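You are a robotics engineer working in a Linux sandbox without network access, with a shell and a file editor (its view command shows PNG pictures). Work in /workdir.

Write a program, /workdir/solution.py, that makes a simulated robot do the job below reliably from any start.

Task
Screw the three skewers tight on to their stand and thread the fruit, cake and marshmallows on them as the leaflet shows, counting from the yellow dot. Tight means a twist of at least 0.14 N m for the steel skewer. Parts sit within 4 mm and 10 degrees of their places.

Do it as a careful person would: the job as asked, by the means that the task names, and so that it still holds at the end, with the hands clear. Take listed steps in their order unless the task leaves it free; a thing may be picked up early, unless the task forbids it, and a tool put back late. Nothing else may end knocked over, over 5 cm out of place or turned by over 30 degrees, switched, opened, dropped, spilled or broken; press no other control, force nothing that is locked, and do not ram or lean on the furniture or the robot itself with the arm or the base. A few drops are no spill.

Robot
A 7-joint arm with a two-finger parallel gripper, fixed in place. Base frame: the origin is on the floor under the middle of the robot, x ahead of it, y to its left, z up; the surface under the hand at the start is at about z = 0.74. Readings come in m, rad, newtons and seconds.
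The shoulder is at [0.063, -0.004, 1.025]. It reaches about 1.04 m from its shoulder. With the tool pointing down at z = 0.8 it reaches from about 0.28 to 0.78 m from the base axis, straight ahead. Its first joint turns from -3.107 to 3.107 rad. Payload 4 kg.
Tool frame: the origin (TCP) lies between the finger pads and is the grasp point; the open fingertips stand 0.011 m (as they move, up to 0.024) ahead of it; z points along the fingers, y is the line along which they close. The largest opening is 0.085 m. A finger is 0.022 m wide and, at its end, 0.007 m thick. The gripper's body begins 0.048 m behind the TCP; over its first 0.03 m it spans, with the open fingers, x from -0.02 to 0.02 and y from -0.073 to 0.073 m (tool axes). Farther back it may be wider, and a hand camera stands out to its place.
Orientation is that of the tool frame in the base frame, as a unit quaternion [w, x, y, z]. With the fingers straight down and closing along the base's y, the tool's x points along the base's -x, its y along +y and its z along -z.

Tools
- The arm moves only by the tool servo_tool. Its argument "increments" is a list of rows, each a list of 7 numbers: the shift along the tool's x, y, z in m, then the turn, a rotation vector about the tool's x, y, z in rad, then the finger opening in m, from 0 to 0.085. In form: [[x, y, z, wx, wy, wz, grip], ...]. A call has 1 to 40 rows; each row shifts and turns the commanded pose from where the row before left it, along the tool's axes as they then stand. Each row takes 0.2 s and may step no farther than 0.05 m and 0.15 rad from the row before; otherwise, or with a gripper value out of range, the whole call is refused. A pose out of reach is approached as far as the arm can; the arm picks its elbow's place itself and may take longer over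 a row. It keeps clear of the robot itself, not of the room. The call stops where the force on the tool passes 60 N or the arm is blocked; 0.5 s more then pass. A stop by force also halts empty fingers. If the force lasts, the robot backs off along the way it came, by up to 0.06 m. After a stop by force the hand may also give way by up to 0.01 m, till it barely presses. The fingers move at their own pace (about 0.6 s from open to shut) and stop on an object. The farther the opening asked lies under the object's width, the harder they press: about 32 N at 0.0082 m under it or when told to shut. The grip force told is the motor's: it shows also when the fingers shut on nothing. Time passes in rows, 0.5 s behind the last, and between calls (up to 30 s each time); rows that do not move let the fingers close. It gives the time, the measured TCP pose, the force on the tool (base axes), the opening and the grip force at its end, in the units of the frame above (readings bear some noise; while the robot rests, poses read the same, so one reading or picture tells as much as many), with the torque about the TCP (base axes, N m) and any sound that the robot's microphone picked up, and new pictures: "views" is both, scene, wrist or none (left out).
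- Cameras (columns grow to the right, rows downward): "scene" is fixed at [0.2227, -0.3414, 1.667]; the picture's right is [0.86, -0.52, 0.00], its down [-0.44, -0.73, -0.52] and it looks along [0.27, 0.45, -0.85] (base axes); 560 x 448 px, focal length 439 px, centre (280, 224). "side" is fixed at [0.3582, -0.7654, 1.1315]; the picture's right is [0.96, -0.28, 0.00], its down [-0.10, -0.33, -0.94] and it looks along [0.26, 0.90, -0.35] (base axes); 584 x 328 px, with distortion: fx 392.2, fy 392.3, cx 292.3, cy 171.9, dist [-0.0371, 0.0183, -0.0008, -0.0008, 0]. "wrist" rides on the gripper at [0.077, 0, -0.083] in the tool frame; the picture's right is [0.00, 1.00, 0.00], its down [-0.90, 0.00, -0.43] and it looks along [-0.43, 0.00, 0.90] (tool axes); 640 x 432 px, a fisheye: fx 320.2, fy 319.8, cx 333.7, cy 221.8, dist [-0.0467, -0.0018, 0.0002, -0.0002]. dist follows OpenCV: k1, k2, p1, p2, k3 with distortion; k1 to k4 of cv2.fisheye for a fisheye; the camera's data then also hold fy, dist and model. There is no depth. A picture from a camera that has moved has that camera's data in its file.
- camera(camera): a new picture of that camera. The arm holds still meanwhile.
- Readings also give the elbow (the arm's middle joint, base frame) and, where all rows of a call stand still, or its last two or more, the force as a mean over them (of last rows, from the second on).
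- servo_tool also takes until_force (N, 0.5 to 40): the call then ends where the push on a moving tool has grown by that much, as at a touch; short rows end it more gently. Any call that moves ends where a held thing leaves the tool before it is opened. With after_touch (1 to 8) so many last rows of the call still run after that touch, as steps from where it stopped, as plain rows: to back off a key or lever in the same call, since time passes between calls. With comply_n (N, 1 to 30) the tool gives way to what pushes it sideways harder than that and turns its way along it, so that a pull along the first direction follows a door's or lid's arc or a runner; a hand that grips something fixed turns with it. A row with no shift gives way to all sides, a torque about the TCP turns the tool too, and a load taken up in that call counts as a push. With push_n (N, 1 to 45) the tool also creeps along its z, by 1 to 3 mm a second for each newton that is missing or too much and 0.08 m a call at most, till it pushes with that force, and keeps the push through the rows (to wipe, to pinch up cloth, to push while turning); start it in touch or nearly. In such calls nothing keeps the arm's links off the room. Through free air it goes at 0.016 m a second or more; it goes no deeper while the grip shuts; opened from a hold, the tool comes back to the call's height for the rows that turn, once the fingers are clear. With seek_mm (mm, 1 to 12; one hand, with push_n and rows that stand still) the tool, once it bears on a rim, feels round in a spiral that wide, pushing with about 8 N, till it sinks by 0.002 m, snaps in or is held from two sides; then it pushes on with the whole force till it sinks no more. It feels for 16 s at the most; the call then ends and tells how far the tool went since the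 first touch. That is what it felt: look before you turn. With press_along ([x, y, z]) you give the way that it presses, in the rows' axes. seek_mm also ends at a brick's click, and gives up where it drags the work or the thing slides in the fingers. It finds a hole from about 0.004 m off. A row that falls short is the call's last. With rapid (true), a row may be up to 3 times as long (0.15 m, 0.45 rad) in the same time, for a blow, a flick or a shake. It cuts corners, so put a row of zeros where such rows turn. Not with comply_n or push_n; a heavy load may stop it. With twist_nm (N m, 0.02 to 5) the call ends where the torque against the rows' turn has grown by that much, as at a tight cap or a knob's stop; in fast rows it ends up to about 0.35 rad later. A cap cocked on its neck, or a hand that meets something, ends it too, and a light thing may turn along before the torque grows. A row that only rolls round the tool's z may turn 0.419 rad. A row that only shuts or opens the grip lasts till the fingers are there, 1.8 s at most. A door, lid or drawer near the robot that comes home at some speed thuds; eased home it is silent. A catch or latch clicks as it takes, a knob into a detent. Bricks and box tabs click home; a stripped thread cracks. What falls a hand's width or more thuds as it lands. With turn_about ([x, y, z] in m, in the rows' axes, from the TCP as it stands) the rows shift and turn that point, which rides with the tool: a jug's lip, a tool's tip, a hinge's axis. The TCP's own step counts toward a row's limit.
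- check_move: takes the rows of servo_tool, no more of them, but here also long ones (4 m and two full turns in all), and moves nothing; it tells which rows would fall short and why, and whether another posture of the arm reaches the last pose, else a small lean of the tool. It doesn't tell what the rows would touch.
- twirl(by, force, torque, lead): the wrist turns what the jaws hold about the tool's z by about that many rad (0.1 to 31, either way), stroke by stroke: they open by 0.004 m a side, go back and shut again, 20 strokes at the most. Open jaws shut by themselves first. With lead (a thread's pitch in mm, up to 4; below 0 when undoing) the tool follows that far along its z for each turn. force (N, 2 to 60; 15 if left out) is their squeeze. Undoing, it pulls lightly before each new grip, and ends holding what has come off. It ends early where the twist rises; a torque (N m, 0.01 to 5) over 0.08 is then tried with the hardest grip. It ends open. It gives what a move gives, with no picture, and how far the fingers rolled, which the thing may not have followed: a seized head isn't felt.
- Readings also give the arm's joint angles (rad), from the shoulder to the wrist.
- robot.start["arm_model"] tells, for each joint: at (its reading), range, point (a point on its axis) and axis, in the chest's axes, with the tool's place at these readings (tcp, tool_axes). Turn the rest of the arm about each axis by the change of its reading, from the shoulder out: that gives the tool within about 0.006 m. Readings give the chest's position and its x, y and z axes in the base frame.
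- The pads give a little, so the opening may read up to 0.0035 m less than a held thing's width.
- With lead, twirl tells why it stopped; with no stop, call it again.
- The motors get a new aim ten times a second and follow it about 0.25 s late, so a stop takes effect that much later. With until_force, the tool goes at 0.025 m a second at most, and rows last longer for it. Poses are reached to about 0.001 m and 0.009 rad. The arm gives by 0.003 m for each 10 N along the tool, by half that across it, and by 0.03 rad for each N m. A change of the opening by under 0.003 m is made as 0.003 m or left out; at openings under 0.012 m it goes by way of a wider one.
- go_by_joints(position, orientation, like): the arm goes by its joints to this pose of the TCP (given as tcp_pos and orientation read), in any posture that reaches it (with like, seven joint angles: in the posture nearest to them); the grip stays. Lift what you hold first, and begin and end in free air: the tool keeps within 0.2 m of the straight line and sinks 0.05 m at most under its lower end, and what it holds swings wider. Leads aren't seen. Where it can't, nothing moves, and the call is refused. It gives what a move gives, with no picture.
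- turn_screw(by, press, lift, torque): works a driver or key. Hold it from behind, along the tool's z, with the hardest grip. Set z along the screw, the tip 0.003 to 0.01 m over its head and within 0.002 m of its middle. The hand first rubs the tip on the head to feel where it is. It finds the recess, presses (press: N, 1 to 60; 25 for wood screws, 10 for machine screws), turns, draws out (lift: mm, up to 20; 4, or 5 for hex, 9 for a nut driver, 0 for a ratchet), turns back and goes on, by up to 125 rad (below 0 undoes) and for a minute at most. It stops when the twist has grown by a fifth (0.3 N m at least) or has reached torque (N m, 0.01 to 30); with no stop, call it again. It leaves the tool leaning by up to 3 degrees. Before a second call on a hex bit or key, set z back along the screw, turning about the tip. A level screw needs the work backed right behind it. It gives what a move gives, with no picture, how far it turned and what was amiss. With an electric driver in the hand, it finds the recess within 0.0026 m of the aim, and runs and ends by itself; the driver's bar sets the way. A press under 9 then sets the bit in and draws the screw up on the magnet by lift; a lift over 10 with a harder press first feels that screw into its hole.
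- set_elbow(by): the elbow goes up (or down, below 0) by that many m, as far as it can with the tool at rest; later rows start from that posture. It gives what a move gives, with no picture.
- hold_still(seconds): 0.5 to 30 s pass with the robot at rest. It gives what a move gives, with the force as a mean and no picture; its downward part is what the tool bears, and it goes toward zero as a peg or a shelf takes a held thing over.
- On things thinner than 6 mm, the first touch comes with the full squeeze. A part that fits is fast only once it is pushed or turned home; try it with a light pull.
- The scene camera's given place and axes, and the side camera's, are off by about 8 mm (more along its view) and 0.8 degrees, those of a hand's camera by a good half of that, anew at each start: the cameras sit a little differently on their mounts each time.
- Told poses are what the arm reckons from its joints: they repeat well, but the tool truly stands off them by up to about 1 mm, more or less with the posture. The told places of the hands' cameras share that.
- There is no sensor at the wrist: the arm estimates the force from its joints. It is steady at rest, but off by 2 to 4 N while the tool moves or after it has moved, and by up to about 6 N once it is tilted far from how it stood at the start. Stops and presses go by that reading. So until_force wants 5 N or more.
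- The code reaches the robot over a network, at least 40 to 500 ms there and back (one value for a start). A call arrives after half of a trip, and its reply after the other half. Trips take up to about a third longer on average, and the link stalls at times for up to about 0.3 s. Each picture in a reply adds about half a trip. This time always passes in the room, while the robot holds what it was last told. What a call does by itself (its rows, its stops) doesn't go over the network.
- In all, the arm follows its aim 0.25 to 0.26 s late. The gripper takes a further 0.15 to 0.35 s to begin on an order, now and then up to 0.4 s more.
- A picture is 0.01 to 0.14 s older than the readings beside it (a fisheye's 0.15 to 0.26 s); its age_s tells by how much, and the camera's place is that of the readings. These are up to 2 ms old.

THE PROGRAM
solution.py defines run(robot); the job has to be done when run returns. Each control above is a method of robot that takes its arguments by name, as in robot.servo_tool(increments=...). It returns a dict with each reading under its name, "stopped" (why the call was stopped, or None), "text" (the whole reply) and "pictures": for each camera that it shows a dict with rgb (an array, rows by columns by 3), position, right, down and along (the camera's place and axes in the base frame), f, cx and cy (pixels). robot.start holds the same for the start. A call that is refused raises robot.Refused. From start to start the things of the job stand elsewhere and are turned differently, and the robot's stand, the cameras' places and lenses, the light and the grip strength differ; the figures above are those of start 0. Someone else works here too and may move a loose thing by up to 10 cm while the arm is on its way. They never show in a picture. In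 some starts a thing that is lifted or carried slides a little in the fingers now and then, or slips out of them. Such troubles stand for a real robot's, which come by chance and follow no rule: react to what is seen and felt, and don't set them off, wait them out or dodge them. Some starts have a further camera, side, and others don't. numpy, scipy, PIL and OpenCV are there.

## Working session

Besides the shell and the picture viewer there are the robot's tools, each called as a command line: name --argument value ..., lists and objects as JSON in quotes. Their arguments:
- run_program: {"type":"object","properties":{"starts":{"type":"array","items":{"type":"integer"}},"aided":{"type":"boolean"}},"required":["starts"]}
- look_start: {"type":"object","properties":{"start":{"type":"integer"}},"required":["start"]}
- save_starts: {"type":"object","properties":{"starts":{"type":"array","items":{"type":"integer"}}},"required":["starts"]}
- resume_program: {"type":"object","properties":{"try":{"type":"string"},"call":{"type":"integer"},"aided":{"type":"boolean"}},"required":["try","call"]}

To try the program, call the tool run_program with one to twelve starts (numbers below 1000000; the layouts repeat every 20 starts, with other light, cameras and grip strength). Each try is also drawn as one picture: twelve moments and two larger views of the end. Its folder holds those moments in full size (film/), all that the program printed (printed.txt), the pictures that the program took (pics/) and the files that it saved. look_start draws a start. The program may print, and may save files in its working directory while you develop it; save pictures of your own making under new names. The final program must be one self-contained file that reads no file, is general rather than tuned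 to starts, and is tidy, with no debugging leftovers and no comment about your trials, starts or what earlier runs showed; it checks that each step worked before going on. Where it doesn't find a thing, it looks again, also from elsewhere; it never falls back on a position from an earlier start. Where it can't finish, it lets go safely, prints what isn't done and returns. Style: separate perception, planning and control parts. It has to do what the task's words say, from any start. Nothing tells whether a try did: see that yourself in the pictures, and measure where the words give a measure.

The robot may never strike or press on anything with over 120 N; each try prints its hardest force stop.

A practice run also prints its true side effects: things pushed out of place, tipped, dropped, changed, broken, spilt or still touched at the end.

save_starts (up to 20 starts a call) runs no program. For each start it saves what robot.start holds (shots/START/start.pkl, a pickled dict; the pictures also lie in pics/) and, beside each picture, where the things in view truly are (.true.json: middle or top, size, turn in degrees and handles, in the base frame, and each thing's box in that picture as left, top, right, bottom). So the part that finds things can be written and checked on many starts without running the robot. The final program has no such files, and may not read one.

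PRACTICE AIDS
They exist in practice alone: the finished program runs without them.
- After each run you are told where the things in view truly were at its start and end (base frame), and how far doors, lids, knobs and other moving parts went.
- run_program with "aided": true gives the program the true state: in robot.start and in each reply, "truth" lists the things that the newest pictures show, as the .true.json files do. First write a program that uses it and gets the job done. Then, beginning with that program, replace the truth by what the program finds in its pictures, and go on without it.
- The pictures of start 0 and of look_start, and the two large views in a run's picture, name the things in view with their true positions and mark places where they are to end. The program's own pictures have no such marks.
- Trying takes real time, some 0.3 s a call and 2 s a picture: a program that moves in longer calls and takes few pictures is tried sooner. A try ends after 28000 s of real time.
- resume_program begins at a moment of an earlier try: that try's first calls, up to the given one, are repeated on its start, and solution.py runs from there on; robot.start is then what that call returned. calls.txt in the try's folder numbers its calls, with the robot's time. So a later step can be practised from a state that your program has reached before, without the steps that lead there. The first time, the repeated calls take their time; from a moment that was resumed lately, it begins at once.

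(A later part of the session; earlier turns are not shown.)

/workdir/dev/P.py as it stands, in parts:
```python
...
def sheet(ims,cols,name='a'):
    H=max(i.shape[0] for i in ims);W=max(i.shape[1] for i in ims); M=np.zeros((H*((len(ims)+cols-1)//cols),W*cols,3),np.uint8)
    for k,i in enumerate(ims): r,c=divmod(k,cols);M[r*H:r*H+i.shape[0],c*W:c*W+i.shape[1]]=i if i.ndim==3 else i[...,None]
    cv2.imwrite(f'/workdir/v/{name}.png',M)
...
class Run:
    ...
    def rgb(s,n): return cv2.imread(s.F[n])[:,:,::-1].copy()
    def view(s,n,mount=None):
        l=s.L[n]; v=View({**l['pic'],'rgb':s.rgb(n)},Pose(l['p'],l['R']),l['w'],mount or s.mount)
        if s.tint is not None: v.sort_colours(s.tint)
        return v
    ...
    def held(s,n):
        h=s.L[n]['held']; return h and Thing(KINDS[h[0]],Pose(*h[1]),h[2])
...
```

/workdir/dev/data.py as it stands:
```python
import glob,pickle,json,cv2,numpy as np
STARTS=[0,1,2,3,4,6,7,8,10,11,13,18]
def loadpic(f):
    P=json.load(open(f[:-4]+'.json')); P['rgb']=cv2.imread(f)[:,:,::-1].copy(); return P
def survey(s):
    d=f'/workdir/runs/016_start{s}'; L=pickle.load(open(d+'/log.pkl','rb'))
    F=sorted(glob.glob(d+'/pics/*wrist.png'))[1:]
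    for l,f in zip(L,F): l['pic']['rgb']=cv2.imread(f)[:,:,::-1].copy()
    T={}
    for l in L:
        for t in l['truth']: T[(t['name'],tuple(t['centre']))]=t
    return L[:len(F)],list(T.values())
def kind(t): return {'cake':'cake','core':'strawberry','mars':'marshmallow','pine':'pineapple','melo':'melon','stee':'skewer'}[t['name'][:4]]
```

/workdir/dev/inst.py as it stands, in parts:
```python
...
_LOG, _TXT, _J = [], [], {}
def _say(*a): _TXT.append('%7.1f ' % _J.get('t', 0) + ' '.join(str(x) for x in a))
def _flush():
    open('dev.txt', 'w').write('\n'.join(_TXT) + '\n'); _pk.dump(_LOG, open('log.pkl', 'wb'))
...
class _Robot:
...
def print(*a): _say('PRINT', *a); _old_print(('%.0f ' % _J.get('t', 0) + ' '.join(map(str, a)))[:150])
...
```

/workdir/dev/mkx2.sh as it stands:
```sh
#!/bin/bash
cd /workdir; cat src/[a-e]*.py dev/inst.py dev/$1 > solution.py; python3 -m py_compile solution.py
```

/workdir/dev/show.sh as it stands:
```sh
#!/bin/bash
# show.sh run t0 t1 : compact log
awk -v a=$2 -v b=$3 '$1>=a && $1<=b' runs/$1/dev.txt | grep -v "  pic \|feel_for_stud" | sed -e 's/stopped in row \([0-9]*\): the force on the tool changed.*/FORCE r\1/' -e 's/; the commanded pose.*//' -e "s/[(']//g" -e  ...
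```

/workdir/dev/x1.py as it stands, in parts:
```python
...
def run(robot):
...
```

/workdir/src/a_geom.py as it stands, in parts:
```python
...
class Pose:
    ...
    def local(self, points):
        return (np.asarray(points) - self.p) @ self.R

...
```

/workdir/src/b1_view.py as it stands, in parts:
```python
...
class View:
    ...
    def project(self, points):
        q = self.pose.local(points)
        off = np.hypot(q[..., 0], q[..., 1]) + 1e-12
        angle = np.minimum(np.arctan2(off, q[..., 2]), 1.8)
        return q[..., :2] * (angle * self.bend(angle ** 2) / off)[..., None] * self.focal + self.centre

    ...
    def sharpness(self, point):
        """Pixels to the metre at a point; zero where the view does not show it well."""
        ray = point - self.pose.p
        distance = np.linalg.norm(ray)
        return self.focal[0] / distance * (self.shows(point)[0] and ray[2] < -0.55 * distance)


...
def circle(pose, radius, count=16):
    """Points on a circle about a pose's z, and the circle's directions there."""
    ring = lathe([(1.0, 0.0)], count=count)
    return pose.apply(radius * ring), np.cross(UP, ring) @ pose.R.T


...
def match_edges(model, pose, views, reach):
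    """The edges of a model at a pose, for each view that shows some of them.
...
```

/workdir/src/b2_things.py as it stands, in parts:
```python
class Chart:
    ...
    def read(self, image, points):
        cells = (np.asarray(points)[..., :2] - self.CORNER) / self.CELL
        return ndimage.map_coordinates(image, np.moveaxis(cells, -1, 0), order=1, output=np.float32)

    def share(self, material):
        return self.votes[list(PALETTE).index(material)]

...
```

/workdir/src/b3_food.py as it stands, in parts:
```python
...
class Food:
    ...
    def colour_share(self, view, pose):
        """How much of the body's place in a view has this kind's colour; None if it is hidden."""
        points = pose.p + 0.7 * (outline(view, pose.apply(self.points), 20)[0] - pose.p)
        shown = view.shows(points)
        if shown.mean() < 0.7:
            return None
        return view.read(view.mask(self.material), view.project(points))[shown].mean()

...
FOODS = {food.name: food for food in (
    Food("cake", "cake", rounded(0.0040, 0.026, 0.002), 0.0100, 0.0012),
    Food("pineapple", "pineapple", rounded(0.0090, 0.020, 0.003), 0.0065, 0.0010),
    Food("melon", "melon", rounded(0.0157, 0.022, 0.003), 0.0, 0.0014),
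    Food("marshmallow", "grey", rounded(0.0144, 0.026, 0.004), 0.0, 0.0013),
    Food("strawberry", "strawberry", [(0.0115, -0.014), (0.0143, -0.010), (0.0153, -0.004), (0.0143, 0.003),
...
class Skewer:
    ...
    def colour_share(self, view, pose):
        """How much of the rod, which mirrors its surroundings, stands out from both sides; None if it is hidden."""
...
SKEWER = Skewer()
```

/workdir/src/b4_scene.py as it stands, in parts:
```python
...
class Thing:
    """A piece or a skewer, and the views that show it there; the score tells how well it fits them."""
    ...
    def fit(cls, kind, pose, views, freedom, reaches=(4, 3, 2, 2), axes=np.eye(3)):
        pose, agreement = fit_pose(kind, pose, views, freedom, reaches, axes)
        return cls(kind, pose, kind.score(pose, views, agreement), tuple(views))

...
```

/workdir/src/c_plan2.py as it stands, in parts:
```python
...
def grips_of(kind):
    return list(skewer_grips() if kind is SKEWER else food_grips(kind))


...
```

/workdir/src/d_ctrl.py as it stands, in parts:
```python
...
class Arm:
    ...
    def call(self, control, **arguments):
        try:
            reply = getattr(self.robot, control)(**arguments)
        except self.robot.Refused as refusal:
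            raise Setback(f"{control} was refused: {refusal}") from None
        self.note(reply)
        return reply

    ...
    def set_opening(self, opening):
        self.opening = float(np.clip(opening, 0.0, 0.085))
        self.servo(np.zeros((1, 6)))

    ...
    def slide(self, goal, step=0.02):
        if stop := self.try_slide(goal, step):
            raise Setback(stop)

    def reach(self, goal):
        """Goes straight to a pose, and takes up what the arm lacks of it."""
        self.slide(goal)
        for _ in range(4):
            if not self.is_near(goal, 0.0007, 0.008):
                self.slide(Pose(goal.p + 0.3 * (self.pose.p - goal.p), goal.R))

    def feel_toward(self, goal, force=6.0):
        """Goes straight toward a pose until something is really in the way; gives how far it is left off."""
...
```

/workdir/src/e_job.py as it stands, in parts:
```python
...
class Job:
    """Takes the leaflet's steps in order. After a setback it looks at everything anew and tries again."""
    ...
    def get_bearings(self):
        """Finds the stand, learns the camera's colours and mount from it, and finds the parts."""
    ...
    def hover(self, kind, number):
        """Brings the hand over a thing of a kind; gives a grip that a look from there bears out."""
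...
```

```bash
cd /workdir; grep "free\|small\|ramp" runs/020_start5/dev.txt | sed -e "s/[',]//g" | cut -c1-700; for s in 5 9; do grep "GRIP\|setback" runs/020_start$s/dev.txt | sed -e 's/^ *[0-9.]* GRIP //' -e 's/([0-9.]*)//g' | cut -c1-150; done
```

```text
   48.7 free [(34.3/0.0(1.5) 29.1/0.0(1.4) 29.1/0.1) (34.3/0.1(1.4) 29.1/0.1(1.4) 29.1/0.1) (34.3/0.0(1.2) 29.1/0.1(1.3) 29.1/0.1) (34.3/0.1(1.4) 29.1/0.0(1.4) 29.1/0.0) (34.3/0.0(1.4) 29.1/0.0(1.4) 29.1/0.1) (34.3/0.0(1.4) 29.1/0.0(1.4) 29.1/0.1) (34.3/0.1(1.2) 29.1/0.1(1.2) 29.1/0.1) (34.3/0.1(1.4) 29.1/0.1(1.4) 29.1/0.2) (34.3/0.1(1.4) 29.1/0.1(1.4) 29.1/0.2) (34.3/0.0(1.4) 29.1/0.1(1.6) 29.1/0.1) (34.3/0.1(1.4) 29.1/0.0(1.4) 29.1/0.1) (34.3/0.1(1.4) 29.1/0.0(1.4) 29.1/0.1)]
   81.8 small steps [(39.5 40.3/0.1(1.0) 40.3/0.1) (39 40.3/0.1(1.0) 40.3/0.0) (38.5 40.3/0.0(1.0) 40.3/0.1) (38 37.2/0.0(1.5) 37.2/0.0) (37.5 37.2/0.1(1.0) 37.2/0.3) (37 37.2/0.2(1.0) 37.2/0.1) (36.5 37.2/0.1(1.0) 37.2/0.1) (36 37.2/0.1(1.0) 37.2/0.1) (35 34.3/0.2(1.5) 34.3/0.1) (34 34.3/0.1(1.0) 34.3/0.1) (33 34.3/0.1(1.0) 34.3/0.2) (31 31.2/0.0(1.5) 31.2/0.1) (29 28.1/0.0(1.5) 28.1/0.0)]
   88.3 ramp 35.5 37.2/0.0 37.2/0.1
   95.9 ramp 34.5 34.1/0.0 34.1/0.2
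  103.4 ramp 33.5 34.1/0.1 34.1/0.0
cake 28.0-0.6 28.1/1.6 28.1/1.9 | 28.1/1.1 28.1/0.7 | 27.6/1.9 27.6/1.7 | 28.1/0.4 28.1/0.3 | 28.1/0.1 28.1/0.0 | 27.6/1.5 27.6/1.8 |
cake 28.0-1.2 27.6/1.8 27.6/1.6 | 27.3/1.4 27.3/1.7 | 27.3/0.0 28.1/1.2 | 27.6/1.3 27.6/1.4 | 27.3/1.6 27.3/1.7 | 28.1/1.1 28.1/1.4 |
cake 28.0-1.8 26.8/1.6 26.8/1.6 | 26.8/0.3 32.0/0.0 | 26.8/1.7 26.8/1.4 | 26.8/1.3 26.8/1.6 | 26.8/0.1 26.0/1.8 | 26.8/1.9 26.8/1.4 |
cake 28.0-2.4 25.2/2.6 25.2/2.4 | 26.0/1.7 26.0/1.5 | 25.2/2.3 25.2/2.2 | 26.0/1.9 26.0/1.4 | 25.2/2.0 25.2/2.0 | 26.0/1.8 26.0/1.6 |
cake 28.0-1.2 27.6/1.2 27.6/1.4 | 27.3/1.6 27.3/1.5 | 27.6/0.5 27.6/0.6 | 27.3/2.1 27.3/1.8 | 27.6/0.3 27.6/0.6 | 27.3/1.8 27.3/1.4 |
pineapple 31.0-0.6 30.7/1.2 30.7/0.8 | 30.7/0.3 30.7/0.9 | 30.7/0.0 30.7/0.1 | 30.7/0.1 30.7/0.1 | 30.7/0.1 30.7/0.0 | 30.7/0.1 30.7/0.1 |
pineapple 31.0-1.2 30.7/1.6 30.7/1.5 | 30.7/2.3 30.7/1.9 | 30.7/2.3 30.7/2.5 | 30.7/2.0 30.7/2.2 | 30.7/2.2 30.7/2.4 | 30.7/2.1 30.7/1.8 |
pineapple 31.0-1.8 30.7/2.8 30.4/3.4 | 39.3/0.1 30.4/3.2 | 29.9/8.9 38.7/0.0 | 29.9/9.6 30.4/2.8 | 29.9/0.7 30.4/2.9 | 38.7/0.3 30.4/3.5 |
pineapple 31.0-2.4 30.4/4.8 30.4/4.8 | 30.4/4.0 30.4/4.6 | 30.4/4.2 30.4/5.1 | 30.4/5.4 30.4/5.8 | 30.4/5.9 30.4/5.9 | 30.4/5.9 30.4/5.6 |
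pineapple 31.0-1.2 30.7/1.0 30.7/1.4 | 30.7/1.6 30.7/2.0 | 30.7/2.0 30.7/2.4 | 30.7/2.1 30.7/2.4 | 30.7/1.8 30.7/2.3 | 30.7/2.5 30.7/2.4 |
melon 31.4-0.6 30.4/0.0 30.4/0.1 | 30.4/0.1 30.4/0.0 | 30.4/0.1 30.4/0.1 | 30.4/0.1 30.4/0.1 | 30.4/0.0 30.4/0.1 | 30.4/0.0 30.4/0.1 |
melon 31.4-1.2 30.4/0.1 30.4/0.0 | 30.4/0.1 30.4/0.0 | 30.4/0.1 30.4/0.1 | 30.4/0.0 30.4/0.0 | 30.4/0.0 30.4/0.0 | 30.4/0.0 30.4/0.1 |
melon 31.4-1.8 29.9/1.2 29.9/1.2 | 29.9/0.2 29.9/0.3 | 29.9/0.1 29.9/0.0 | 29.9/1.6 29.9/1.0 | 29.9/0.1 29.9/0.6 | 29.9/0.1 29.9/0.0 |
melon 31.4-2.4 29.6/1.0 29.6/1.4 | 29.6/1.8 29.6/2.1 | 29.9/1.1 29.9/1.1 | 29.6/1.1 29.6/0.9 | 29.6/1.8 29.6/1.8 | 29.9/1.4 29.9/1.5 |
melon 31.4-1.2 29.9/0.3 29.9/0.1 | 29.9/0.0 29.9/0.2 | 29.9/0.1 29.9/0.1 | 29.9/0.0 29.9/0.0 | 29.9/0.0 29.9/0.0 | 29.9/0.0 29.9/0.0 |
marshmallow 28.8-0.6 28.3/0.5 28.3/0.8 | 28.3/0.1 28.3/0.0 | 28.3/0.0 28.3/0.1 | 28.3/0.1 28.3/0.0 | 28.3/0.1 28.3/0.0 | 28.3/0.0 28.3/0.1 |
marshmallow 28.8-1.2 28.1/0.5 28.1/0.7 | 28.3/0.4 28.3/0.5 | 28.1/0.8 27.6/0.8 | 28.3/1.4 28.3/1.0 | 27.6/1.4 27.6/0.9 | 28.1/0.8 28.3/1.3 |
marshmallow 28.8-1.8 27.6/0.5 27.6/1.0 | 27.3/0.9 27.3/0.5 | 26.5/2.5 26.0/1.8 | 27.6/0.8 27.6/1.0 | 28.1/0.8 28.1/1.2 | 27.3/0.6 27.3/0.5 |
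marshmallow 28.8-2.4 26.8/1.2 26.8/1.6 | 26.8/0.2 27.3/1.0 | 26.8/0.6 26.8/1.1 | 27.3/1.0 27.3/0.9 | 26.8/1.1 26.8/1.2 | 27.3/0.9 27.3/1.2 |
marshmallow 28.8-1.2 27.3/0.7 27.3/0.0 | 27.3/0.0 27.3/0.0 | 27.3/0.0 27.3/0.0 | 27.3/0.0 27.3/0.1 | 27.3/0.1 27.3/0.2 | 27.3/0.0 27.3/0.0 |
strawberry 30.6-0.6 30.7/0.8 30.7/0.6 | 30.4/1.5 30.4/1.3 | 30.7/1.0 30.7/1.0 | 30.4/1.5 30.4/1.5 | 31.2/0.9 30.7/0.7 | 30.4/1.1 30.4/1.7 |
strawberry 30.6-1.2 28.3/20.1 29.6/0.0 | 29.6/0.0 29.6/0.1 | 29.6/0.0 29.6/0.1 | 29.6/0.1 29.6/0.0 | 29.6/0.0 29.6/0.0 | 29.6/0.1 29.6/0.0 |
strawberry 30.6-1.8 28.3/0.0 28.3/0.1 | 28.3/0.0 28.3/0.0 | 28.3/0.0 28.3/0.1 | 28.3/0.1 28.3/0.1 | 28.3/0.1 28.3/0.1 | 28.3/0.1 28.3/0.0 |
strawberry 30.6-2.4 28.3/0.1 28.3/0.1 | 28.3/0.0 28.3/0.1 | 28.3/0.0 28.3/0.1 | 28.3/0.0 28.3/0.1 | 28.3/0.0 28.3/0.1 | 28.3/0.2 28.3/0.0 |
strawberry 30.6-1.2 29.6/0.1 29.6/0.0 | 29.6/0.0 29.6/0.1 | 29.6/0.0 29.6/0.2 | 29.6/0.0 29.6/0.1 | 29.6/0.0 29.6/0.1 | 29.6/0.0 29.6/0.0 |
cake 28.0-0.6 28.0/1.3 28.0/1.8 | 28.0/0.8 28.0/0.4 | 28.0/0.2 28.0/0.4 | 27.5/1.2 27.5/1.8 | 28.0/1.4 28.0/1.4 | 28.0/0.1 28.0/0.3 |
cake 28.0-1.2 27.5/2.2 27.5/1.3 | 26.7/1.7 26.7/1.8 | 27.2/1.7 27.2/1.8 | 27.5/1.5 27.5/1.3 | 27.2/1.9 27.2/2.0 | 27.5/1.8 27.5/1.6 |
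cake 28.0-1.8 25.3/3.1 25.3/3.1 | 26.7/1.7 26.7/2.4 | 25.3/2.8 25.3/3.7 | 26.7/1.9 26.7/1.5 | 25.3/2.7 25.3/3.2 | 26.7/1.3 26.7/2.1 |
cake 28.0-2.4 26.5/1.7 26.5/1.6 | 26.0/2.3 26.0/1.9 | 25.3/10.4 26.0/1.9 | 25.3/3.4 25.3/3.4 | 25.3/3.4 25.3/3.4 | 26.0/2.6 26.0/2.6 |
cake 28.0-1.2 27.2/1.4 27.2/2.1 | 27.5/1.4 27.5/1.6 | 27.2/1.8 27.2/1.7 | 27.5/1.6 27.5/1.6 | 27.2/1.5 27.2/1.7 | 27.5/1.5 27.5/1.3 |
pineapple 31.0-0.6 30.7/1.2 30.7/1.3 | 30.7/0.7 30.7/0.6 | 30.7/0.3 30.7/0.4 | 30.7/0.0 30.7/0.1 | 30.7/0.2 30.7/0.1 | 30.7/0.1 30.7/0.1 |
pineapple 31.0-1.2 30.7/1.8 30.7/2.4 | 30.5/2.8 30.5/3.6 | 30.7/1.6 30.7/1.1 | 30.7/3.6 30.7/2.5 | 30.5/3.1 30.5/3.1 | 30.7/1.8 30.7/2.0 |
pineapple 31.0-1.8 34.8/2.2 30.5/3.8 | 30.5/3.6 30.5/3.5 | 30.5/3.7 30.5/3.6 | 30.5/3.8 30.5/2.9 | 30.5/4.1 30.5/3.1 | 30.5/3.7 30.5/3.5 |
pineapple 31.0-2.4 30.5/6.3 30.5/6.3 | 30.5/5.4 30.5/5.3 | 30.0/8.1 30.0/8.4 | 30.5/5.4 30.5/5.3 | 30.5/5.1 30.5/5.1 | 30.5/5.0 30.5/5.3 |
pineapple 31.0-1.2 30.7/1.7 30.7/1.4 | 30.5/2.7 30.5/2.8 | 30.7/1.2 30.7/1.3 | 30.7/3.1 30.7/2.7 | 30.5/3.5 30.5/3.3 | 30.7/1.7 30.7/1.3 |
melon 31.4-0.6 31.2/1.7 31.2/1.6 | 31.5/0.9 31.5/0.8 | 31.2/2.3 31.2/2.4 | 31.5/1.2 31.5/0.8 | 31.2/2.0 31.2/2.6 | 31.5/0.6 31.5/1.0 |
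melon 31.4-1.2 29.5/30.3 30.0/0.0 | 30.0/0.0 30.0/0.1 | 30.0/0.0 30.0/0.1 | 30.0/0.2 30.0/0.0 | 30.0/0.1 30.0/0.0 | 30.0/0.1 30.0/0.1 |
melon 31.4-1.8 30.0/0.1 30.0/0.0 | 30.0/0.1 30.0/0.0 | 30.0/0.1 30.0/0.0 | 30.0/0.0 30.0/0.1 | 30.0/0.1 30.0/0.1 | 30.0/0.1 30.0/0.0 |
melon 31.4-2.4 29.5/1.4 29.5/1.5 | 30.0/0.4 30.0/0.5 | 29.5/2.6 29.5/1.9 | 29.5/1.3 29.5/0.9 | 29.5/1.8 29.5/3.0 | 29.5/0.7 29.5/0.9 |
melon 31.4-1.2 30.7/0.1 30.7/0.1 | 30.7/0.1 30.7/0.0 | 30.5/0.0 30.5/0.1 | 30.5/0.0 30.5/0.1 | 30.5/0.0 30.5/0.1 | 30.5/0.1 30.5/0.0 |
marshmallow 28.8-0.6 28.5/0.0 28.5/0.1 | 28.5/0.1 28.5/0.1 | 28.5/0.0 28.5/0.0 | 28.5/0.0 28.5/0.2 | 28.5/0.1 28.5/0.2 | 28.5/0.2 28.5/0.2 |
marshmallow 28.8-1.2 27.5/0.1 27.5/0.0 | 27.5/0.0 27.5/0.1 | 27.5/0.0 27.5/0.2 | 27.5/0.0 27.5/0.1 | 27.5/0.0 27.5/0.0 | 27.5/0.1 27.5/0.1 |
marshmallow 28.8-1.8 27.2/1.7 27.2/1.1 | 27.2/1.6 27.2/1.4 | 27.2/0.0 27.2/0.4 | 27.2/0.1 27.2/0.0 | 27.2/0.0 27.2/0.3 | 27.5/0.1 27.5/0.0 |
marshmallow 28.8-2.4 26.7/1.1 26.7/1.4 | 27.2/1.1 27.2/1.2 | 26.7/1.3 26.7/1.3 | 26.7/1.4 26.7/1.5 | 27.2/1.0 27.2/0.7 | 26.5/1.5 26.7/0.9 |
marshmallow 28.8-1.2 27.5/0.0 27.5/0.0 | 27.5/0.1 27.5/0.1 | 27.5/0.0 27.5/0.0 | 27.5/0.1 27.5/0.2 | 27.5/0.1 27.5/0.1 | 27.5/0.1 27.5/0.1 |
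strawberry 30.6-0.6 30.5/0.1 30.5/0.1 | 30.5/0.1 30.5/0.1 | 30.5/0.0 30.5/0.0 | 30.5/0.1 30.5/0.0 | 30.5/0.0 30.5/0.0 | 30.5/0.2 30.5/0.0 |
strawberry 30.6-1.2 29.5/0.1 29.5/0.1 | 29.5/0.1 29.5/0.1 | 29.5/0.0 29.5/0.1 | 29.5/0.2 29.5/0.1 | 29.5/0.1 29.5/0.1 | 29.5/0.1 29.5/0.1 |
strawberry 30.6-1.8 28.8/1.3 28.8/1.2 | 29.3/1.1 29.3/0.6 | 29.3/0.1 29.3/0.0 | 29.3/0.1 29.3/0.0 | 29.3/0.2 29.3/0.0 | 29.3/0.1 29.3/0.1 |
strawberry 30.6-2.4 28.5/1.3 28.5/1.4 | 28.8/0.2 28.8/1.4 | 28.8/0.9 28.8/0.8 | 28.5/1.2 28.5/1.6 | 28.8/1.3 28.8/1.5 | 28.8/0.4 28.8/0.8 |
strawberry 30.6-1.2 30.0/0.0 30.0/0.0 | 30.0/0.0 30.0/0.1 | 30.0/0.1 30.0/0.0 | 30.0/0.1 30.0/0.0 | 30.0/0.0 30.0/0.0 | 30.0/0.0 30.0/0.1 |
```

```bash
cd /workdir && grep "GRIP\|setback" runs/020_start12/dev.txt | sed -e 's/^ *[0-9.]* GRIP //' -e 's/([0-9.]*)//g' | cut -c1-150; grep "GRIP pine.*-1.8\|GRIP pine.*-2.4\|GRIP straw.*-1.2" runs/020_start5/dev.txt | cut -c1-200; grep -c "left the" runs/020_start*/dev.txt; grep "plan grasp" runs/020_start5/dev.txt | cut -c1-100 | sed -n '2~2p'
```

```text
cake 28.0-0.6 27.9/1.2 27.9/0.8 | 27.9/0.7 27.9/0.3 | 27.5/1.5 27.5/1.5 | 27.9/0.8 27.9/0.2 | 27.9/0.1 27.9/0.0 | 27.5/1.6 27.5/1.8 |
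cake 28.0-1.2 27.5/1.6 27.3/2.3 | 27.5/1.0 27.5/1.7 | 27.3/1.7 27.3/1.8 | 27.9/1.7 27.9/1.7 | 27.5/1.1 27.5/2.2 | 27.3/1.5 27.3/1.7 |
cake 28.0-1.8 26.8/1.6 26.8/2.1 | 26.4/1.9 26.4/1.1 | 25.3/21.4 26.8/2.1 | 26.8/0.1 27.3/1.4 | 26.8/1.2 26.8/1.6 | 26.8/2.0 26.8/1.6 |
cake 28.0-2.4 26.4/1.3 26.4/1.5 | 26.0/1.5 26.0/1.7 | 24.4/16.3 26.8/0.7 | 22.4/17.3 25.5/1.7 | 26.4/1.6 26.4/1.8 | 26.0/1.3 26.0/1.6 |
cake 28.0-1.2 26.8/0.0 26.8/0.0 | 26.8/0.0 26.8/0.0 | 26.8/0.1 26.8/0.1 | 26.8/0.1 26.8/0.0 | 26.8/0.1 26.8/0.1 | 26.8/0.1 26.8/0.2 |
pineapple 31.0-0.6 30.8/0.0 30.8/0.0 | 30.8/0.1 30.8/0.1 | 30.8/0.1 30.8/0.0 | 30.8/0.1 30.8/0.1 | 30.8/0.1 30.8/0.1 | 30.8/0.0 30.8/0.1 |
pineapple 31.0-1.2 30.8/1.7 30.8/1.8 | 30.8/2.1 30.8/2.4 | 30.8/2.4 30.8/2.5 | 30.8/2.4 30.8/2.6 | 30.8/2.9 30.8/2.5 | 30.8/2.5 30.8/2.7 |
pineapple 31.0-1.8 30.8/2.7 30.8/2.4 | 30.8/2.4 30.8/2.9 | 30.8/3.1 30.8/2.4 | 30.8/2.2 30.8/2.3 | 30.8/2.6 30.8/2.3 | 30.8/3.2 30.8/2.0 |
pineapple 31.0-2.4 30.4/4.3 30.4/4.7 | 30.4/5.5 30.4/5.2 | 30.4/6.4 30.4/5.8 | 30.4/3.3 30.4/3.5 | 30.4/4.2 30.4/4.5 | 30.4/6.5 30.4/6.4 |
pineapple 31.0-1.2 30.8/1.8 30.8/1.6 | 30.8/2.4 30.8/1.8 | 30.8/3.0 30.8/2.3 | 30.8/2.6 30.8/2.7 | 30.8/2.5 30.8/2.7 | 30.8/1.9 30.8/2.6 |
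melon 31.4-0.6 31.2/1.8 31.2/1.9 | 31.7/1.3 31.7/0.8 | 31.7/1.3 31.7/1.6 | 31.9/1.1 31.9/0.6 | 31.7/2.0 31.7/1.6 | 31.2/2.5 31.2/1.9 |
melon 31.4-1.2 31.2/2.1 31.2/2.0 | 31.2/2.2 31.2/2.5 | 31.2/2.1 31.2/2.8 | 31.2/2.8 31.2/2.0 | 31.2/2.5 31.2/2.7 | 31.2/2.6 31.2/2.4 |
melon 31.4-1.8 30.4/1.1 30.8/2.4 | 30.8/2.6 30.8/2.4 | 30.8/2.6 30.8/2.7 | 30.8/2.5 30.8/2.3 | 30.8/2.4 30.8/3.0 | 30.8/3.1 30.8/2.5 |
melon 31.4-2.4 30.4/3.2 30.4/3.1 | 30.4/2.5 30.4/3.1 | 30.4/2.9 30.4/2.8 | 30.4/2.3 30.4/2.8 | 30.4/2.9 30.4/1.8 | 30.4/2.2 30.4/2.4 |
melon 31.4-1.2 30.8/1.0 30.8/1.2 | 30.8/0.3 30.8/1.2 | 30.8/1.1 30.8/1.3 | 30.8/1.5 30.8/1.1 | 30.4/1.1 30.4/1.4 | 30.8/1.0 30.8/1.4 |
  671.9 setback things are no longer where they were seen
strawberry 30.6-0.6 29.9/0.0 29.9/0.7 | 29.9/0.2 29.9/0.1 | 29.9/0.1 29.9/0.1 | 29.9/0.1 29.9/0.0 | 29.9/0.0 29.9/0.0 | 29.9/0.0 29.9/0.1 |
strawberry 30.6-1.2 29.7/0.8 29.7/1.4 | 29.7/0.8 29.7/0.4 | 29.9/0.5 29.9/0.2 | 29.9/0.1 29.9/0.1 | 29.9/0.1 29.9/0.1 | 29.9/0.0 29.9/0.2 |
strawberry 30.6-1.8 29.7/1.2 29.7/0.7 | 29.3/1.5 29.3/1.8 | 29.7/0.8 29.7/0.9 | 29.3/2.3 29.3/1.6 | 29.7/0.9 29.7/1.0 | 29.3/1.8 29.3/2.0 |
strawberry 30.6-2.4 29.3/2.2 29.3/2.2 | 29.3/2.6 29.3/2.3 | 29.3/1.7 29.3/2.7 | 28.8/2.8 29.3/2.2 | 28.8/2.5 28.8/2.5 | 30.8/0.1 27.5/0.0 |
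strawberry 30.6-1.2 29.7/0.0 29.7/0.0 | 29.7/0.0 29.7/0.0 | 29.7/0.2 29.7/0.0 | 29.7/0.1 29.7/0.2 | 29.7/0.2 29.7/0.0 | 29.7/0.0 29.7/0.1 |
  431.3 GRIP pineapple 31.0-1.8 30.7/2.8(2.2) 30.4/3.4 | 39.3/0.1(2.2) 30.4/3.2 | 29.9/8.9(1.4) 38.7/0.0 | 29.9/9.6(1.4) 30.4/2.8 | 29.9/0.7(2.2) 30.4/2.9 | 38.7/0.3(2.2) 30.4/3.5 |
  455.4 GRIP pineapple 31.0-2.4 30.4/4.8(1.4) 30.4/4.8 | 30.4/4.0(1.4) 30.4/4.6 | 30.4/4.2(1.4) 30.4/5.1 | 30.4/5.4(1.6) 30.4/5.8 | 30.4/5.9(1.6) 30.4/5.9 | 30.4/5.9(1.6) 30.4/5.6 |
  811.5 GRIP strawberry 30.6-1.2 28.3/20.1(1.4) 29.6/0.0 | 29.6/0.0(1.4) 29.6/0.1 | 29.6/0.0(1.2) 29.6/0.1 | 29.6/0.1(1.4) 29.6/0.0 | 29.6/0.0(1.2) 29.6/0.0 | 29.6/0.1(1.4) 29.6/0.0 |
  882.5 GRIP strawberry 30.6-1.2 29.6/0.1(1.4) 29.6/0.0 | 29.6/0.0(1.2) 29.6/0.1 | 29.6/0.0(1.2) 29.6/0.2 | 29.6/0.0(1.4) 29.6/0.1 | 29.6/0.0(1.2) 29.6/0.1 | 29.6/0.0(1.2) 29.6/0.0 |
runs/020_start12/dev.txt:3
runs/020_start5/dev.txt:4
runs/020_start9/dev.txt:1
  201.6     plan grasp az82 lean20 roll0 cost 1.5 op43 at [0.636, 0.399, 0.781] 0.1s
  338.7     plan grasp az7 lean10 roll-0 cost 0.9 op46 at [0.582, -0.174, 0.78] 0.1s
  482.0     plan grasp az15 lean20 roll-0 cost 0.5 op46 at [0.739, 0.132, 0.769] 0.1s
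  614.8     plan grasp az22 lean20 roll0 cost 0.5 op44 at [0.752, 0.246, 0.769] 0.1s
  751.6     plan grasp az45 lean10 roll0 cost 0.8 op46 at [0.467, 0.364, 0.768] 0.3s
```

```bash
cd /workdir; dev/show.sh 019_start5 1880 1985 150; echo; dev/show.sh 019_start9 925 1015 150;  echo; dev/show.sh 019_start9 1605 1670 150
```

```text
 1881.5 next marshmallow 0.93,1.0,[0.4,0.2,101.0],[0.0,-0.0,-0.4],[err,[-0.6,-0.5,-0.1],yaw,-149.0,tilt,0)])
 1881.5 STEP thread the strawberry on skewer 3
 1881.5 plan grasp az37 lean20 roll0 cost 1.1 op46 at [0.465,0.364,0.769] 0.4s
 1890.6 refine strawberry True [0.469,0.366,0.754] tilt 0 [err,[-0.3,-0.1,-0.1],yaw,140.0,tilt,0)] 0.2s
 1890.6 plan grasp az37 lean20 roll0 cost 0.9 op46 at [0.465,0.363,0.769] 0.2s
 1900.2 hand strawberry d,[-0.3,0.3,-0.1],[-0.1,0.0,-0.0],0.77,[err,[-0.4,-0.5,-0.1],yaw,140.0,tilt,0)],tilt 0) f 0.1 0.2s
 1906.2 pinch 29.5 -> 28.9 0.0291 0.8
 1909.9 hand strawberry d,[-0.1,0.4,-0.0],[-0.0,0.1,-0.0],0.78,[err,[-0.5,-0.8,-0.1],yaw,141.0,tilt,0)],tilt 0) f 0.8 0.3s
 1909.9 plan delivery az8 lean20 roll-0 cost 0.3 op43 at [0.58,0.02,0.881] 0.0s
 1916.1 hand strawberry d,[-0.2,0.2,-0.0],[-0.2,0.0,-0.1],0.78,[err,[-0.9,-0.8,-0.1],yaw,111.0,tilt,0)],tilt 0) f 1.1 0.2s
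 1916.1 stand d [0.1,-0.4] -0.1 0.71
 1916.1 plan delivery az8 lean20 roll-0 cost 0.3 op43 at [0.58,0.02,0.881] 0.0s
 1919.8 hand strawberry d,[-0.1,-0.2,-0.0],[-0.1,0.1,-0.1],0.81,[err,[-1.1,-0.7,0.2],yaw,111.0,tilt,0)],tilt 0) f 1.3 0.3s
 1923.5 hand strawberry NONE f 0.0 0.2s
 1923.5 PRINT thread the strawberry on skewer 3: the strawberry is not in the hand
 1927.8 hand strawberry NONE f 0.1 0.2s
 1966.4 stand d [-0.0,-0.1] -0.1 0.64
 1966.4 stand d [-0.0,-0.0] -0.0 0.64
 1974.0 next strawberry 0.99,0.95,[0.0,0.2,108.0],[0.0,-0.0,17.9],[err,[-1.0,-0.1,-0.1],yaw,114.0,tilt,0)])
 1974.0 scene {} 2 boards 0.8s
 1974.0 STEP thread the melon on skewer 1
 1974.0 plan grasp az15 lean10 roll-0 cost 0.9 op46 at [0.463,0.113,0.768] 0.1s
 1982.8 refine melon True [0.465,0.114,0.751] tilt 0 [err,[-0.7,-0.2,0.2],yaw,83.0,tilt,0)] 0.0s
 1982.8 plan grasp az15 lean10 roll-0 cost 0.8 op46 at [0.463,0.113,0.768] 0.1s

 928.5 hand cake d,[0.1,0.5,-0.0],[0.1,-0.1,0.1],0.96,[err,[0.2,-2.7,0.5],yaw,154.0,tilt,0)],tilt 0) f 0.0 0.0s
 935.9 pinch 26.8 -> 26.2 0.0253 2.8
 940.0 hand cake d,[0.1,1.0,0.1],[0.2,-0.1,0.1],0.96,[err,[0.5,-2.4,0.2],yaw,154.0,tilt,1)],tilt 0) f 2.5 0.0s
 940.0 plan delivery az-90 lean50 roll0 cost 1.9 op39 at [0.586,0.088,0.805] 0.0s
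 943.3 REFUSED go_by_joints it found no way there; nothing moved from [0.46,0.43,0.02,1.73,-1.51,-0.64,0.8] [0.725,0.115,1.106] {position: [0.683,0.40
 943.3 REFUSED go_by_joints it found no way there; nothing moved from [0.46,0.43,0.02,1.73,-1.51,-0.64,0.8] [0.725,0.115,1.106] {position: [0.753,0.32
 962.9 hand cake NONE f 3.9 0.0s
 962.9 PRINT thread the cake on skewer 1: the cake is not in the hand
 966.5 hand cake NONE f 2.7 0.0s
 1011.3 stand d [0.6,-0.4] -0.0 0.82
 1011.3 stand d [0.0,-0.0] -0.0 0.82

 1609.3 hand melon d,[0.0,0.2,-0.2],[-0.2,0.1,-0.1],0.83,[err,[0.9,-1.1,0.3],yaw,89.0,tilt,0)],tilt 0) f 0.0 0.2s
 1613.2 pinch 30.0 -> 30.0 0.0312 4.1
 1617.3 hand melon d,[-5.1,1.1,6.1],[0.2,9.1,0.1],0.65,[err,[-0.1,-2.8,-7.4],yaw,89.0,tilt,0)],tilt 9) f 4.3 0.2s
 1617.3 plan delivery az-0 lean21 roll0 cost 3.1 op45 at [0.585,-0.001,0.872] 0.5s
 1620.4 call 666 go_by_joints go<line_up [0.4238,0.3067,0.8574] [-1.1,1.8,-0.6] stopped: the held thing left the tool
 1620.4 PRINT thread the melon on skewer 2: the held thing left the tool
 1624.2 hand melon NONE f 0.0 0.2s
 1664.3 stand d [-0.1,0.2] 0.0 0.72
 1664.3 stand d [0.0,0.0] 0.0 0.72
```

```bash
cd /workdir && dev/show.sh 019_start0 2155 2240 150 | grep -v "stand d"; echo; dev/show.sh 019_start0 2388 2470 150 | grep -v "stand d"; echo;  dev/show.sh 019_start5 1440 1545 150 | grep -v "stand d"
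```

```text
 2162.4 hand marshmallow d,[0.6,0.4,0.4],[0.1,-0.1,0.1],0.97,[err,[-0.8,-1.0,-0.0],yaw,176.0,tilt,0)],tilt 0) f 0.2 0.0s
 2165.9 pinch 27.5 -> 27.5 0.0283 1.0
 2169.8 hand marshmallow d,[0.1,0.9,1.4],[0.2,-1.6,0.1],0.88,[err,[-0.6,-0.9,-1.5],yaw,175.0,tilt,0)],tilt 2) f 1.2 0.3s
 2169.8 plan delivery az15 lean22 roll0 cost 0.3 op42 at [0.58,0.149,0.879] 0.0s
 2182.3 hand marshmallow NONE f 0.5 0.0s
 2182.3 PRINT thread the marshmallow on skewer 2: the marshmallow is not in the hand
 2185.8 hand marshmallow NONE f 1.0 0.0s
 2232.0 next marshmallow NONE
 2232.0 scene {mars: 0,1)} 2 boards 2.2s
 2232.0 plan put_down az68 lean22 roll0 cost 0.1 op40 at [0.387,0.513,0.774] 0.1s

 2389.5 feel left 1.1 [0.6213,0.0007,0.7719]
 2390.9 hand melon d,[-1.2,-0.1,4.2],[0.1,1.0,0.7],0.73,[err,[0.2,-2.0,-3.1],yaw,3.0,tilt,90)],tilt 90) f 0.1 0.3s
 2394.8 pinch 30.0 -> 30.0 0.0319 4.1
 2398.7 hand melon d,[-1.9,0.1,4.4],[0.0,0.0,0.2],0.84,[err,[-0.1,-2.3,-3.2],yaw,3.0,tilt,90)],tilt 91) f 4.0 0.2s
 2398.7 plan delivery az-15 lean80 roll0 cost 0.5 op46 at [0.565,0.235,0.9] 0.0s
 2416.4 hand melon d,[2.3,0.7,-3.2],[0.1,0.5,0.5],0.87,[err,[-0.8,-0.8,0.9],yaw,-143.0,tilt,5)],tilt 1) f 3.8 0.3s
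 2416.4 plan delivery az-14 lean79 roll1 cost 0.5 op46 at [0.567,0.235,0.897] 0.0s
 2420.2 call 1162 servo_tool line_up<thread [0.5672,0.2347,0.945] [0.9,-2.3,0.0] stopped in row 4: the held thing left the tool
 2420.2 PRINT thread the melon on skewer 1: stopped in row 4: the held thing left the tool
 2423.1 hand melon NONE f 0.1 0.3s

 1441.1 feel left 1.2 [0.6836,0.5241,0.7677]
 1442.4 hand marshmallow d,[-1.0,0.4,-0.2],[-0.0,3.1,-0.0],0.97,[err,[-1.5,-1.3,2.4],yaw,35.0,tilt,0)],tilt 0) f 0.1 0.2s
 1446.6 call 659 servo_tool pick<fetch [0.6835,0.5242,0.7682] [2.5,-0.8,2.0] stopped in row 1: the held thing left the tool
 1449.6 pinch 27.5 -> 26.9 0.0265 1.6
 1453.3 hand marshmallow d,[-3.2,-0.4,2.6],[-0.1,2.2,-0.1],0.78,[err,[-1.1,-0.9,-0.1],yaw,35.0,tilt,0)],tilt 1) f 2.8 0.2s
 1453.3 plan delivery az45 lean58 roll-0 cost 0.8 op40 at [0.576,0.011,0.829] 0.0s
 1469.3 hand marshmallow d,[0.3,-0.2,0.2],[-0.0,-0.0,-0.1],0.75,[err,[-0.7,-1.1,0.1],yaw,50.0,tilt,1)],tilt 0) f 2.3 0.2s
 1469.3 plan delivery az45 lean58 roll-0 cost 0.8 op40 at [0.575,0.011,0.829] 0.0s
 1475.7 hand marshmallow d,[0.1,-0.2,0.1],[0.0,0.1,0.0],0.83,[err,[-1.5,-0.2,-0.1],yaw,50.0,tilt,1)],tilt 0) f 1.9 0.2s
 1479.3 hand marshmallow d,[-0.0,-0.1,0.0],[0.0,0.1,0.1],0.82,[err,[-1.6,-0.6,-0.9],yaw,49.0,tilt,1)],tilt 0) f 2.1 0.2s
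 1481.6 call 679 servo_tool thread [0.5753,0.0112,0.9156] [2.3,-1.9,3.3] stopped in row 5: the held thing left the tool
 1481.6 PRINT thread the marshmallow on skewer 3: stopped in row 5: the held thing left the tool
 1484.5 hand marshmallow d,[-1.1,-0.1,-0.8],[-0.1,0.2,-0.2],0.7,[err,[-1.2,-1.0,0.4],yaw,57.0,tilt,1)],tilt 0) f 2.2 0.2s
 1527.7 scene {mars: 2,3)} 2 boards 1.8s
 1527.7 plan delivery az45 lean57 roll-0 cost 0.8 op40 at [0.577,0.011,0.829] 0.0s
 1543.3 hand marshmallow d,[-0.1,-0.1,-0.1],[-0.0,0.0,-0.1],0.72,[err,[-1.7,-0.7,0.7],yaw,57.0,tilt,1)],tilt 0) f 1.7 0.2s
 1543.3 plan delivery az45 lean57 roll-0 cost 0.8 op40 at [0.577,0.012,0.829] 0.0s
```

```bash
cd /workdir && cat > dev/t26.py <<'EOF'
from P import *
def at(run,t): return min(run.L,key=lambda n:abs(run.L[n]['t']-t))
def truth_pose(l,kind,near):
    T=[t for t in l['truth'] if t['name'][:4]==dict(cake='cake',strawberry='core',marshmallow='mars',pineapple='pine',melon='melo')[kind.name]]
    t=min(T,key=lambda t:np.linalg.norm(t['centre']-near)); return t
if __name__=='__main__':
    ims=[]
    for name,t in (('019_start0',1210.9),('019_start0',2182.3),('019_start0',2390.9),('019_start9',962.9),('019_start9',1617.3),('019_start0',3052)):
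        r=Run(name); n=at(r,t); v=r.view(n); h=r.held(n); rgb=r.rgb(n)
        im=cv2.resize(rgb[140:400,200:470,::-1],None,fx=1.6,fy=1.6,interpolation=cv2.INTER_CUBIC)
        if h:
            pose=v.tool@h.pose; s=Thing.fit(h.kind,pose,[v],(0.001, 0.002, 0.001, 0.03, 0.02, 0.03), (4, 3, 2, 2), v.tool.R)
            print(name,t,round(s.score,2),s.share([v]),v.sharpness(pose.p),h.kind.colour_share(v,s.pose))
            for vv,e in match_edges(h.kind,pose,[v],2):
                for p in v.project(e.points): cv2.circle(im,(int((p[0]-200)*1.6),int((p[1]-140)*1.6)),1,(255,255,0),-1)
        ims.append(im)
    sheet(ims,3)
EOF
cd dev && python3 t26.py
```

```text
019_start0 2182.3 0.96 0.47368421052631576 2452.995168240011 0.47368421052631576
019_start9 962.9 0.97 nan 2569.520682086743 None
019_start9 1617.3 0.6 1.0 2554.3461913167425 1.0
019_start0 3052 0.74 nan 0.0 1.0
```

View /workdir/v/a.png

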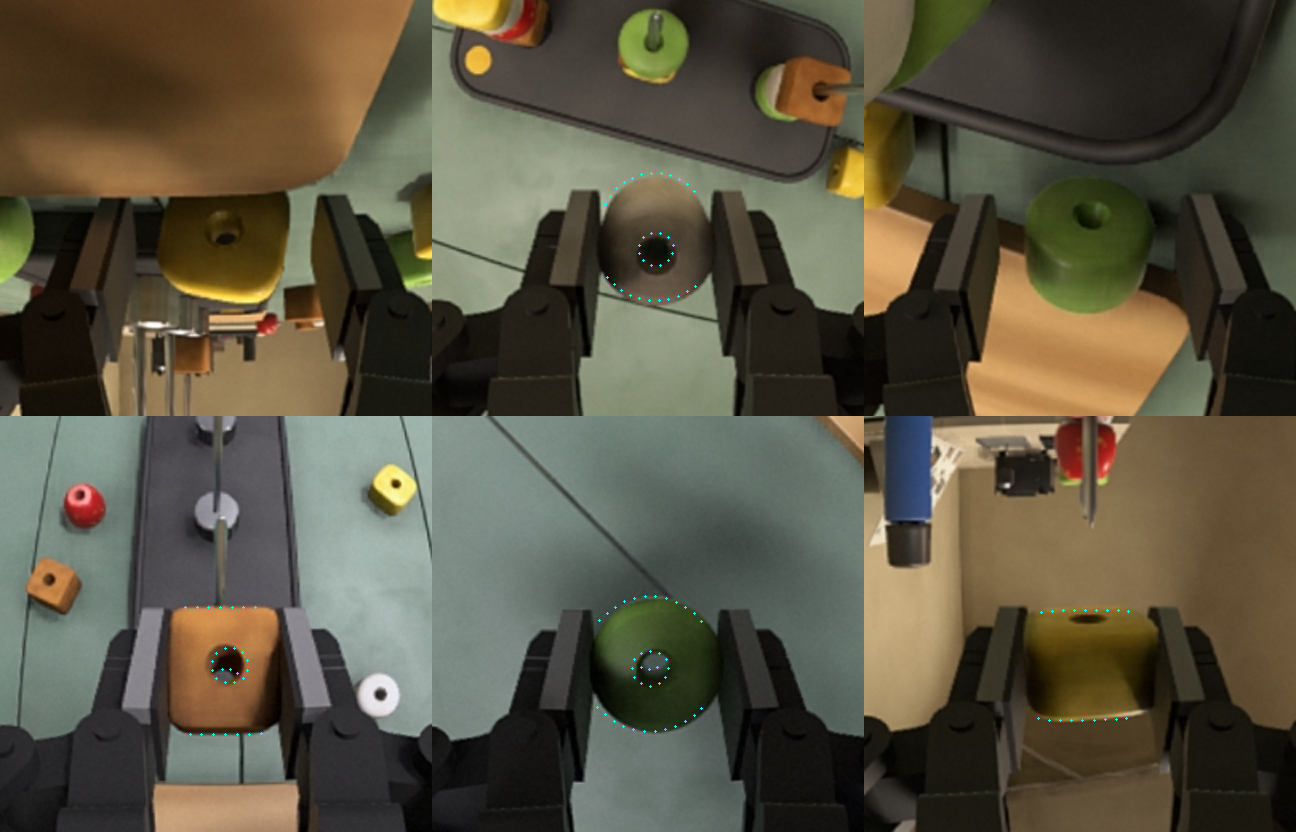

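```bash
cd /workdir
cat > dev/t27.py <<'EOF'
from t26 import *
for name in sys.argv[1:]:
    r=Run(name); last=None
    for n,l in r.L.items():
        h=r.held(n)
        if not h or h.kind is SKEWER or l['by'][0]!='see_held': last=None; continue
        tool=Pose(l['p'],l['R'])
        try: t=truth_pose(l,h.kind,(tool@h.pose).p)
        except ValueError: continue
        q=tool.local(np.array(t['centre']))*1000
        if last is not None and np.linalg.norm(q-last)>2.0: print(name,l['t'],h.kind.name,l['by'][1],(q-last).round(1),'tilt',t['tilt'])
        last=q
EOF
cd dev; python3 t27.py 019_start0 019_start5 019_start9; cd ..
for s in 0 5 9; do echo == $s; grep "twist\|twirl" runs/019_start$s/dev.txt | grep -v "call.*tighten" | awk '/twirl/{printf "[%s] ", $(NF-3); next}{printf "%s/%s/F%s; ", $3,$4,$(NF-1)}'; echo; python3 - <<EOF
import re,numpy as np
L=open('runs/019_start$s/dev.txt').read().split('\n'); aim=None; T=[]
for i,l in enumerate(L):
    m=re.search(r'plan delivery az(-?\d+) lean(\d+).* op19 at (\[.*\])',l)
    if m: aim=(float(m[1]),m[2],np.array(eval(m[3]))); T=[]
    m=re.search(r'feel left ([\d.]+) (\[.*\])',l)
    if m and aim and 'feel_for_stud' in L[i-1]:
        p=np.array(eval(m[2])); a=np.radians(aim[0]); d=(p-aim[2])*1000
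        T.append((round(d[0]*np.cos(a)+d[1]*np.sin(a),1),round(-d[0]*np.sin(a)+d[1]*np.cos(a),1),round(d[2],1)))
    if 'STEP screw' in l: print(aim[:2],len(T),[tuple(map(float,t)) for t in T[-6:]])
EOF
done; grep -n "seek" dev/e*.py | cut -c1-220
```

```text
019_start5 1240.2 strawberry thread [-69.4   2.   79. ] tilt 0
019_start5 1923.5 strawberry thread [-20.4   0.9  54.3] tilt 0
== 0
[15.708] [5.288] 19.7/True/F31.4; 3.1/True/F31.6; 1.0/True/F32.1; [15.882] [5.114] 9.4/True/F31.9; 3.3/True/F31.5; [16.057] [4.939] 19.7/True/F31.8; 10.7/True/F29.9; 10.4/True/F31.9; 
(-15.0, '70') 3 [(0.1, 7.1, 7.5), (1.3, -0.8, 7.5), (-3.3, 0.8, 0.4)]
(-22.0, '80') 3 [(-0.7, 7.0, 7.3), (-1.0, 0.3, 5.9), (-2.1, 0.4, 0.3)]
(-30.0, '70') 2 [(0.5, 7.4, 8.2), (-0.8, -0.4, 1.2)]
== 5
[15.882] [5.114] 5.2/True/F24.0; 17.8/True/F23.3; 11.5/True/F23.7; 10.4/True/F22.5; [16.057] [4.939] 10.3/True/F23.7; 3.7/True/F23.7; [16.057] [4.939] 7.0/True/F24.2; 2.9/True/F23.8; 
(-15.0, '60') 2 [(-0.8, 6.3, 7.6), (0.2, -0.4, 0.6)]
(45.0, '70') 2 [(-1.0, 6.8, 8.0), (-0.5, -0.2, 0.7)]
(38.0, '80') 2 [(-0.2, 6.7, 6.3), (0.2, -0.5, -0.8)]
== 9
[16.057] [4.939] 17.6/True/F39.0; 3.9/True/F39.1; 3.5/True/F38.7; [16.057] [4.939] 16.2/True/F38.5; 6.1/True/F38.6; [16.057] [4.939] 13.7/True/F38.9; 8.5/True/F38.6; 
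(-30.0, '70') 3 [(0.1, 6.5, 6.7), (-0.1, -0.6, 5.3), (-1.6, -0.4, -0.5)]
(37.0, '70') 2 [(0.2, 6.6, 9.5), (-0.5, 0.9, 2.4)]
(30.0, '80') 3 [(-0.2, 7.0, 9.4), (-0.5, 0.7, 7.4), (-1.4, 1.2, 2.3)]
```

```bash
cd /workdir && cat > dev/x2.py <<'EOF'
def _rd(r): return '%.1f/%.1f' % (r['grip_width']*1000, r['gripper_force'])
def run(robot):
    _J['job'] = j = Job(_Robot(robot)); A = j.arm; R = A.robot
    def go(g, rows=1, eps=0.0):
        A.opening=g; r = A.call('servo_tool', increments=[[0,0,eps,0,0,0,float(g)]]*rows, views='none'); return _rd(r)
    def hold(s=0.5): return _rd(A.call('hold_still', seconds=s))
    try:
        _say('KEYS', list(robot.camera(camera='wrist').keys()))
        j.get_bearings()
        for kind in (SKEWER, FOODS['pineapple'], FOODS['melon']):
            if kind is SKEWER:
                old = list(grips_of(SKEWER)); grips_of(SKEWER)[:] = [old[1]]
                j.planner.onward_cost = lambda *a: 0.0
            plan = j.hover(kind, 0); over, at = plan.poses
            if kind is SKEWER: del j.planner.onward_cost
            A.set_opening(plan.opening); A.reach(over); A.feel_toward(at)
            W = 0.030 if kind is SKEWER else plan.closed + kind.squeeze
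            for s in (0.3,0.6,0.9,1.2,1.5,1.8,2.1,2.5,3.0,4.0):
                out=[]
                for rows in (1,2,3):
                    go(W+0.004); out.append(go(W-s/1000, rows, 1e-5)+' '+go(W-s/1000,1,1e-5)+' '+hold(2.0))
                _say('GRIP', kind.name, s, ' | '.join(out))
            A.set_opening(plan.opening); A.slide(over); _flush()
    except Exception: _say(_tb.format_exc())
    finally: _flush()
EOF
dev/mkx2.sh x2.py
```

```text
(no output)
```

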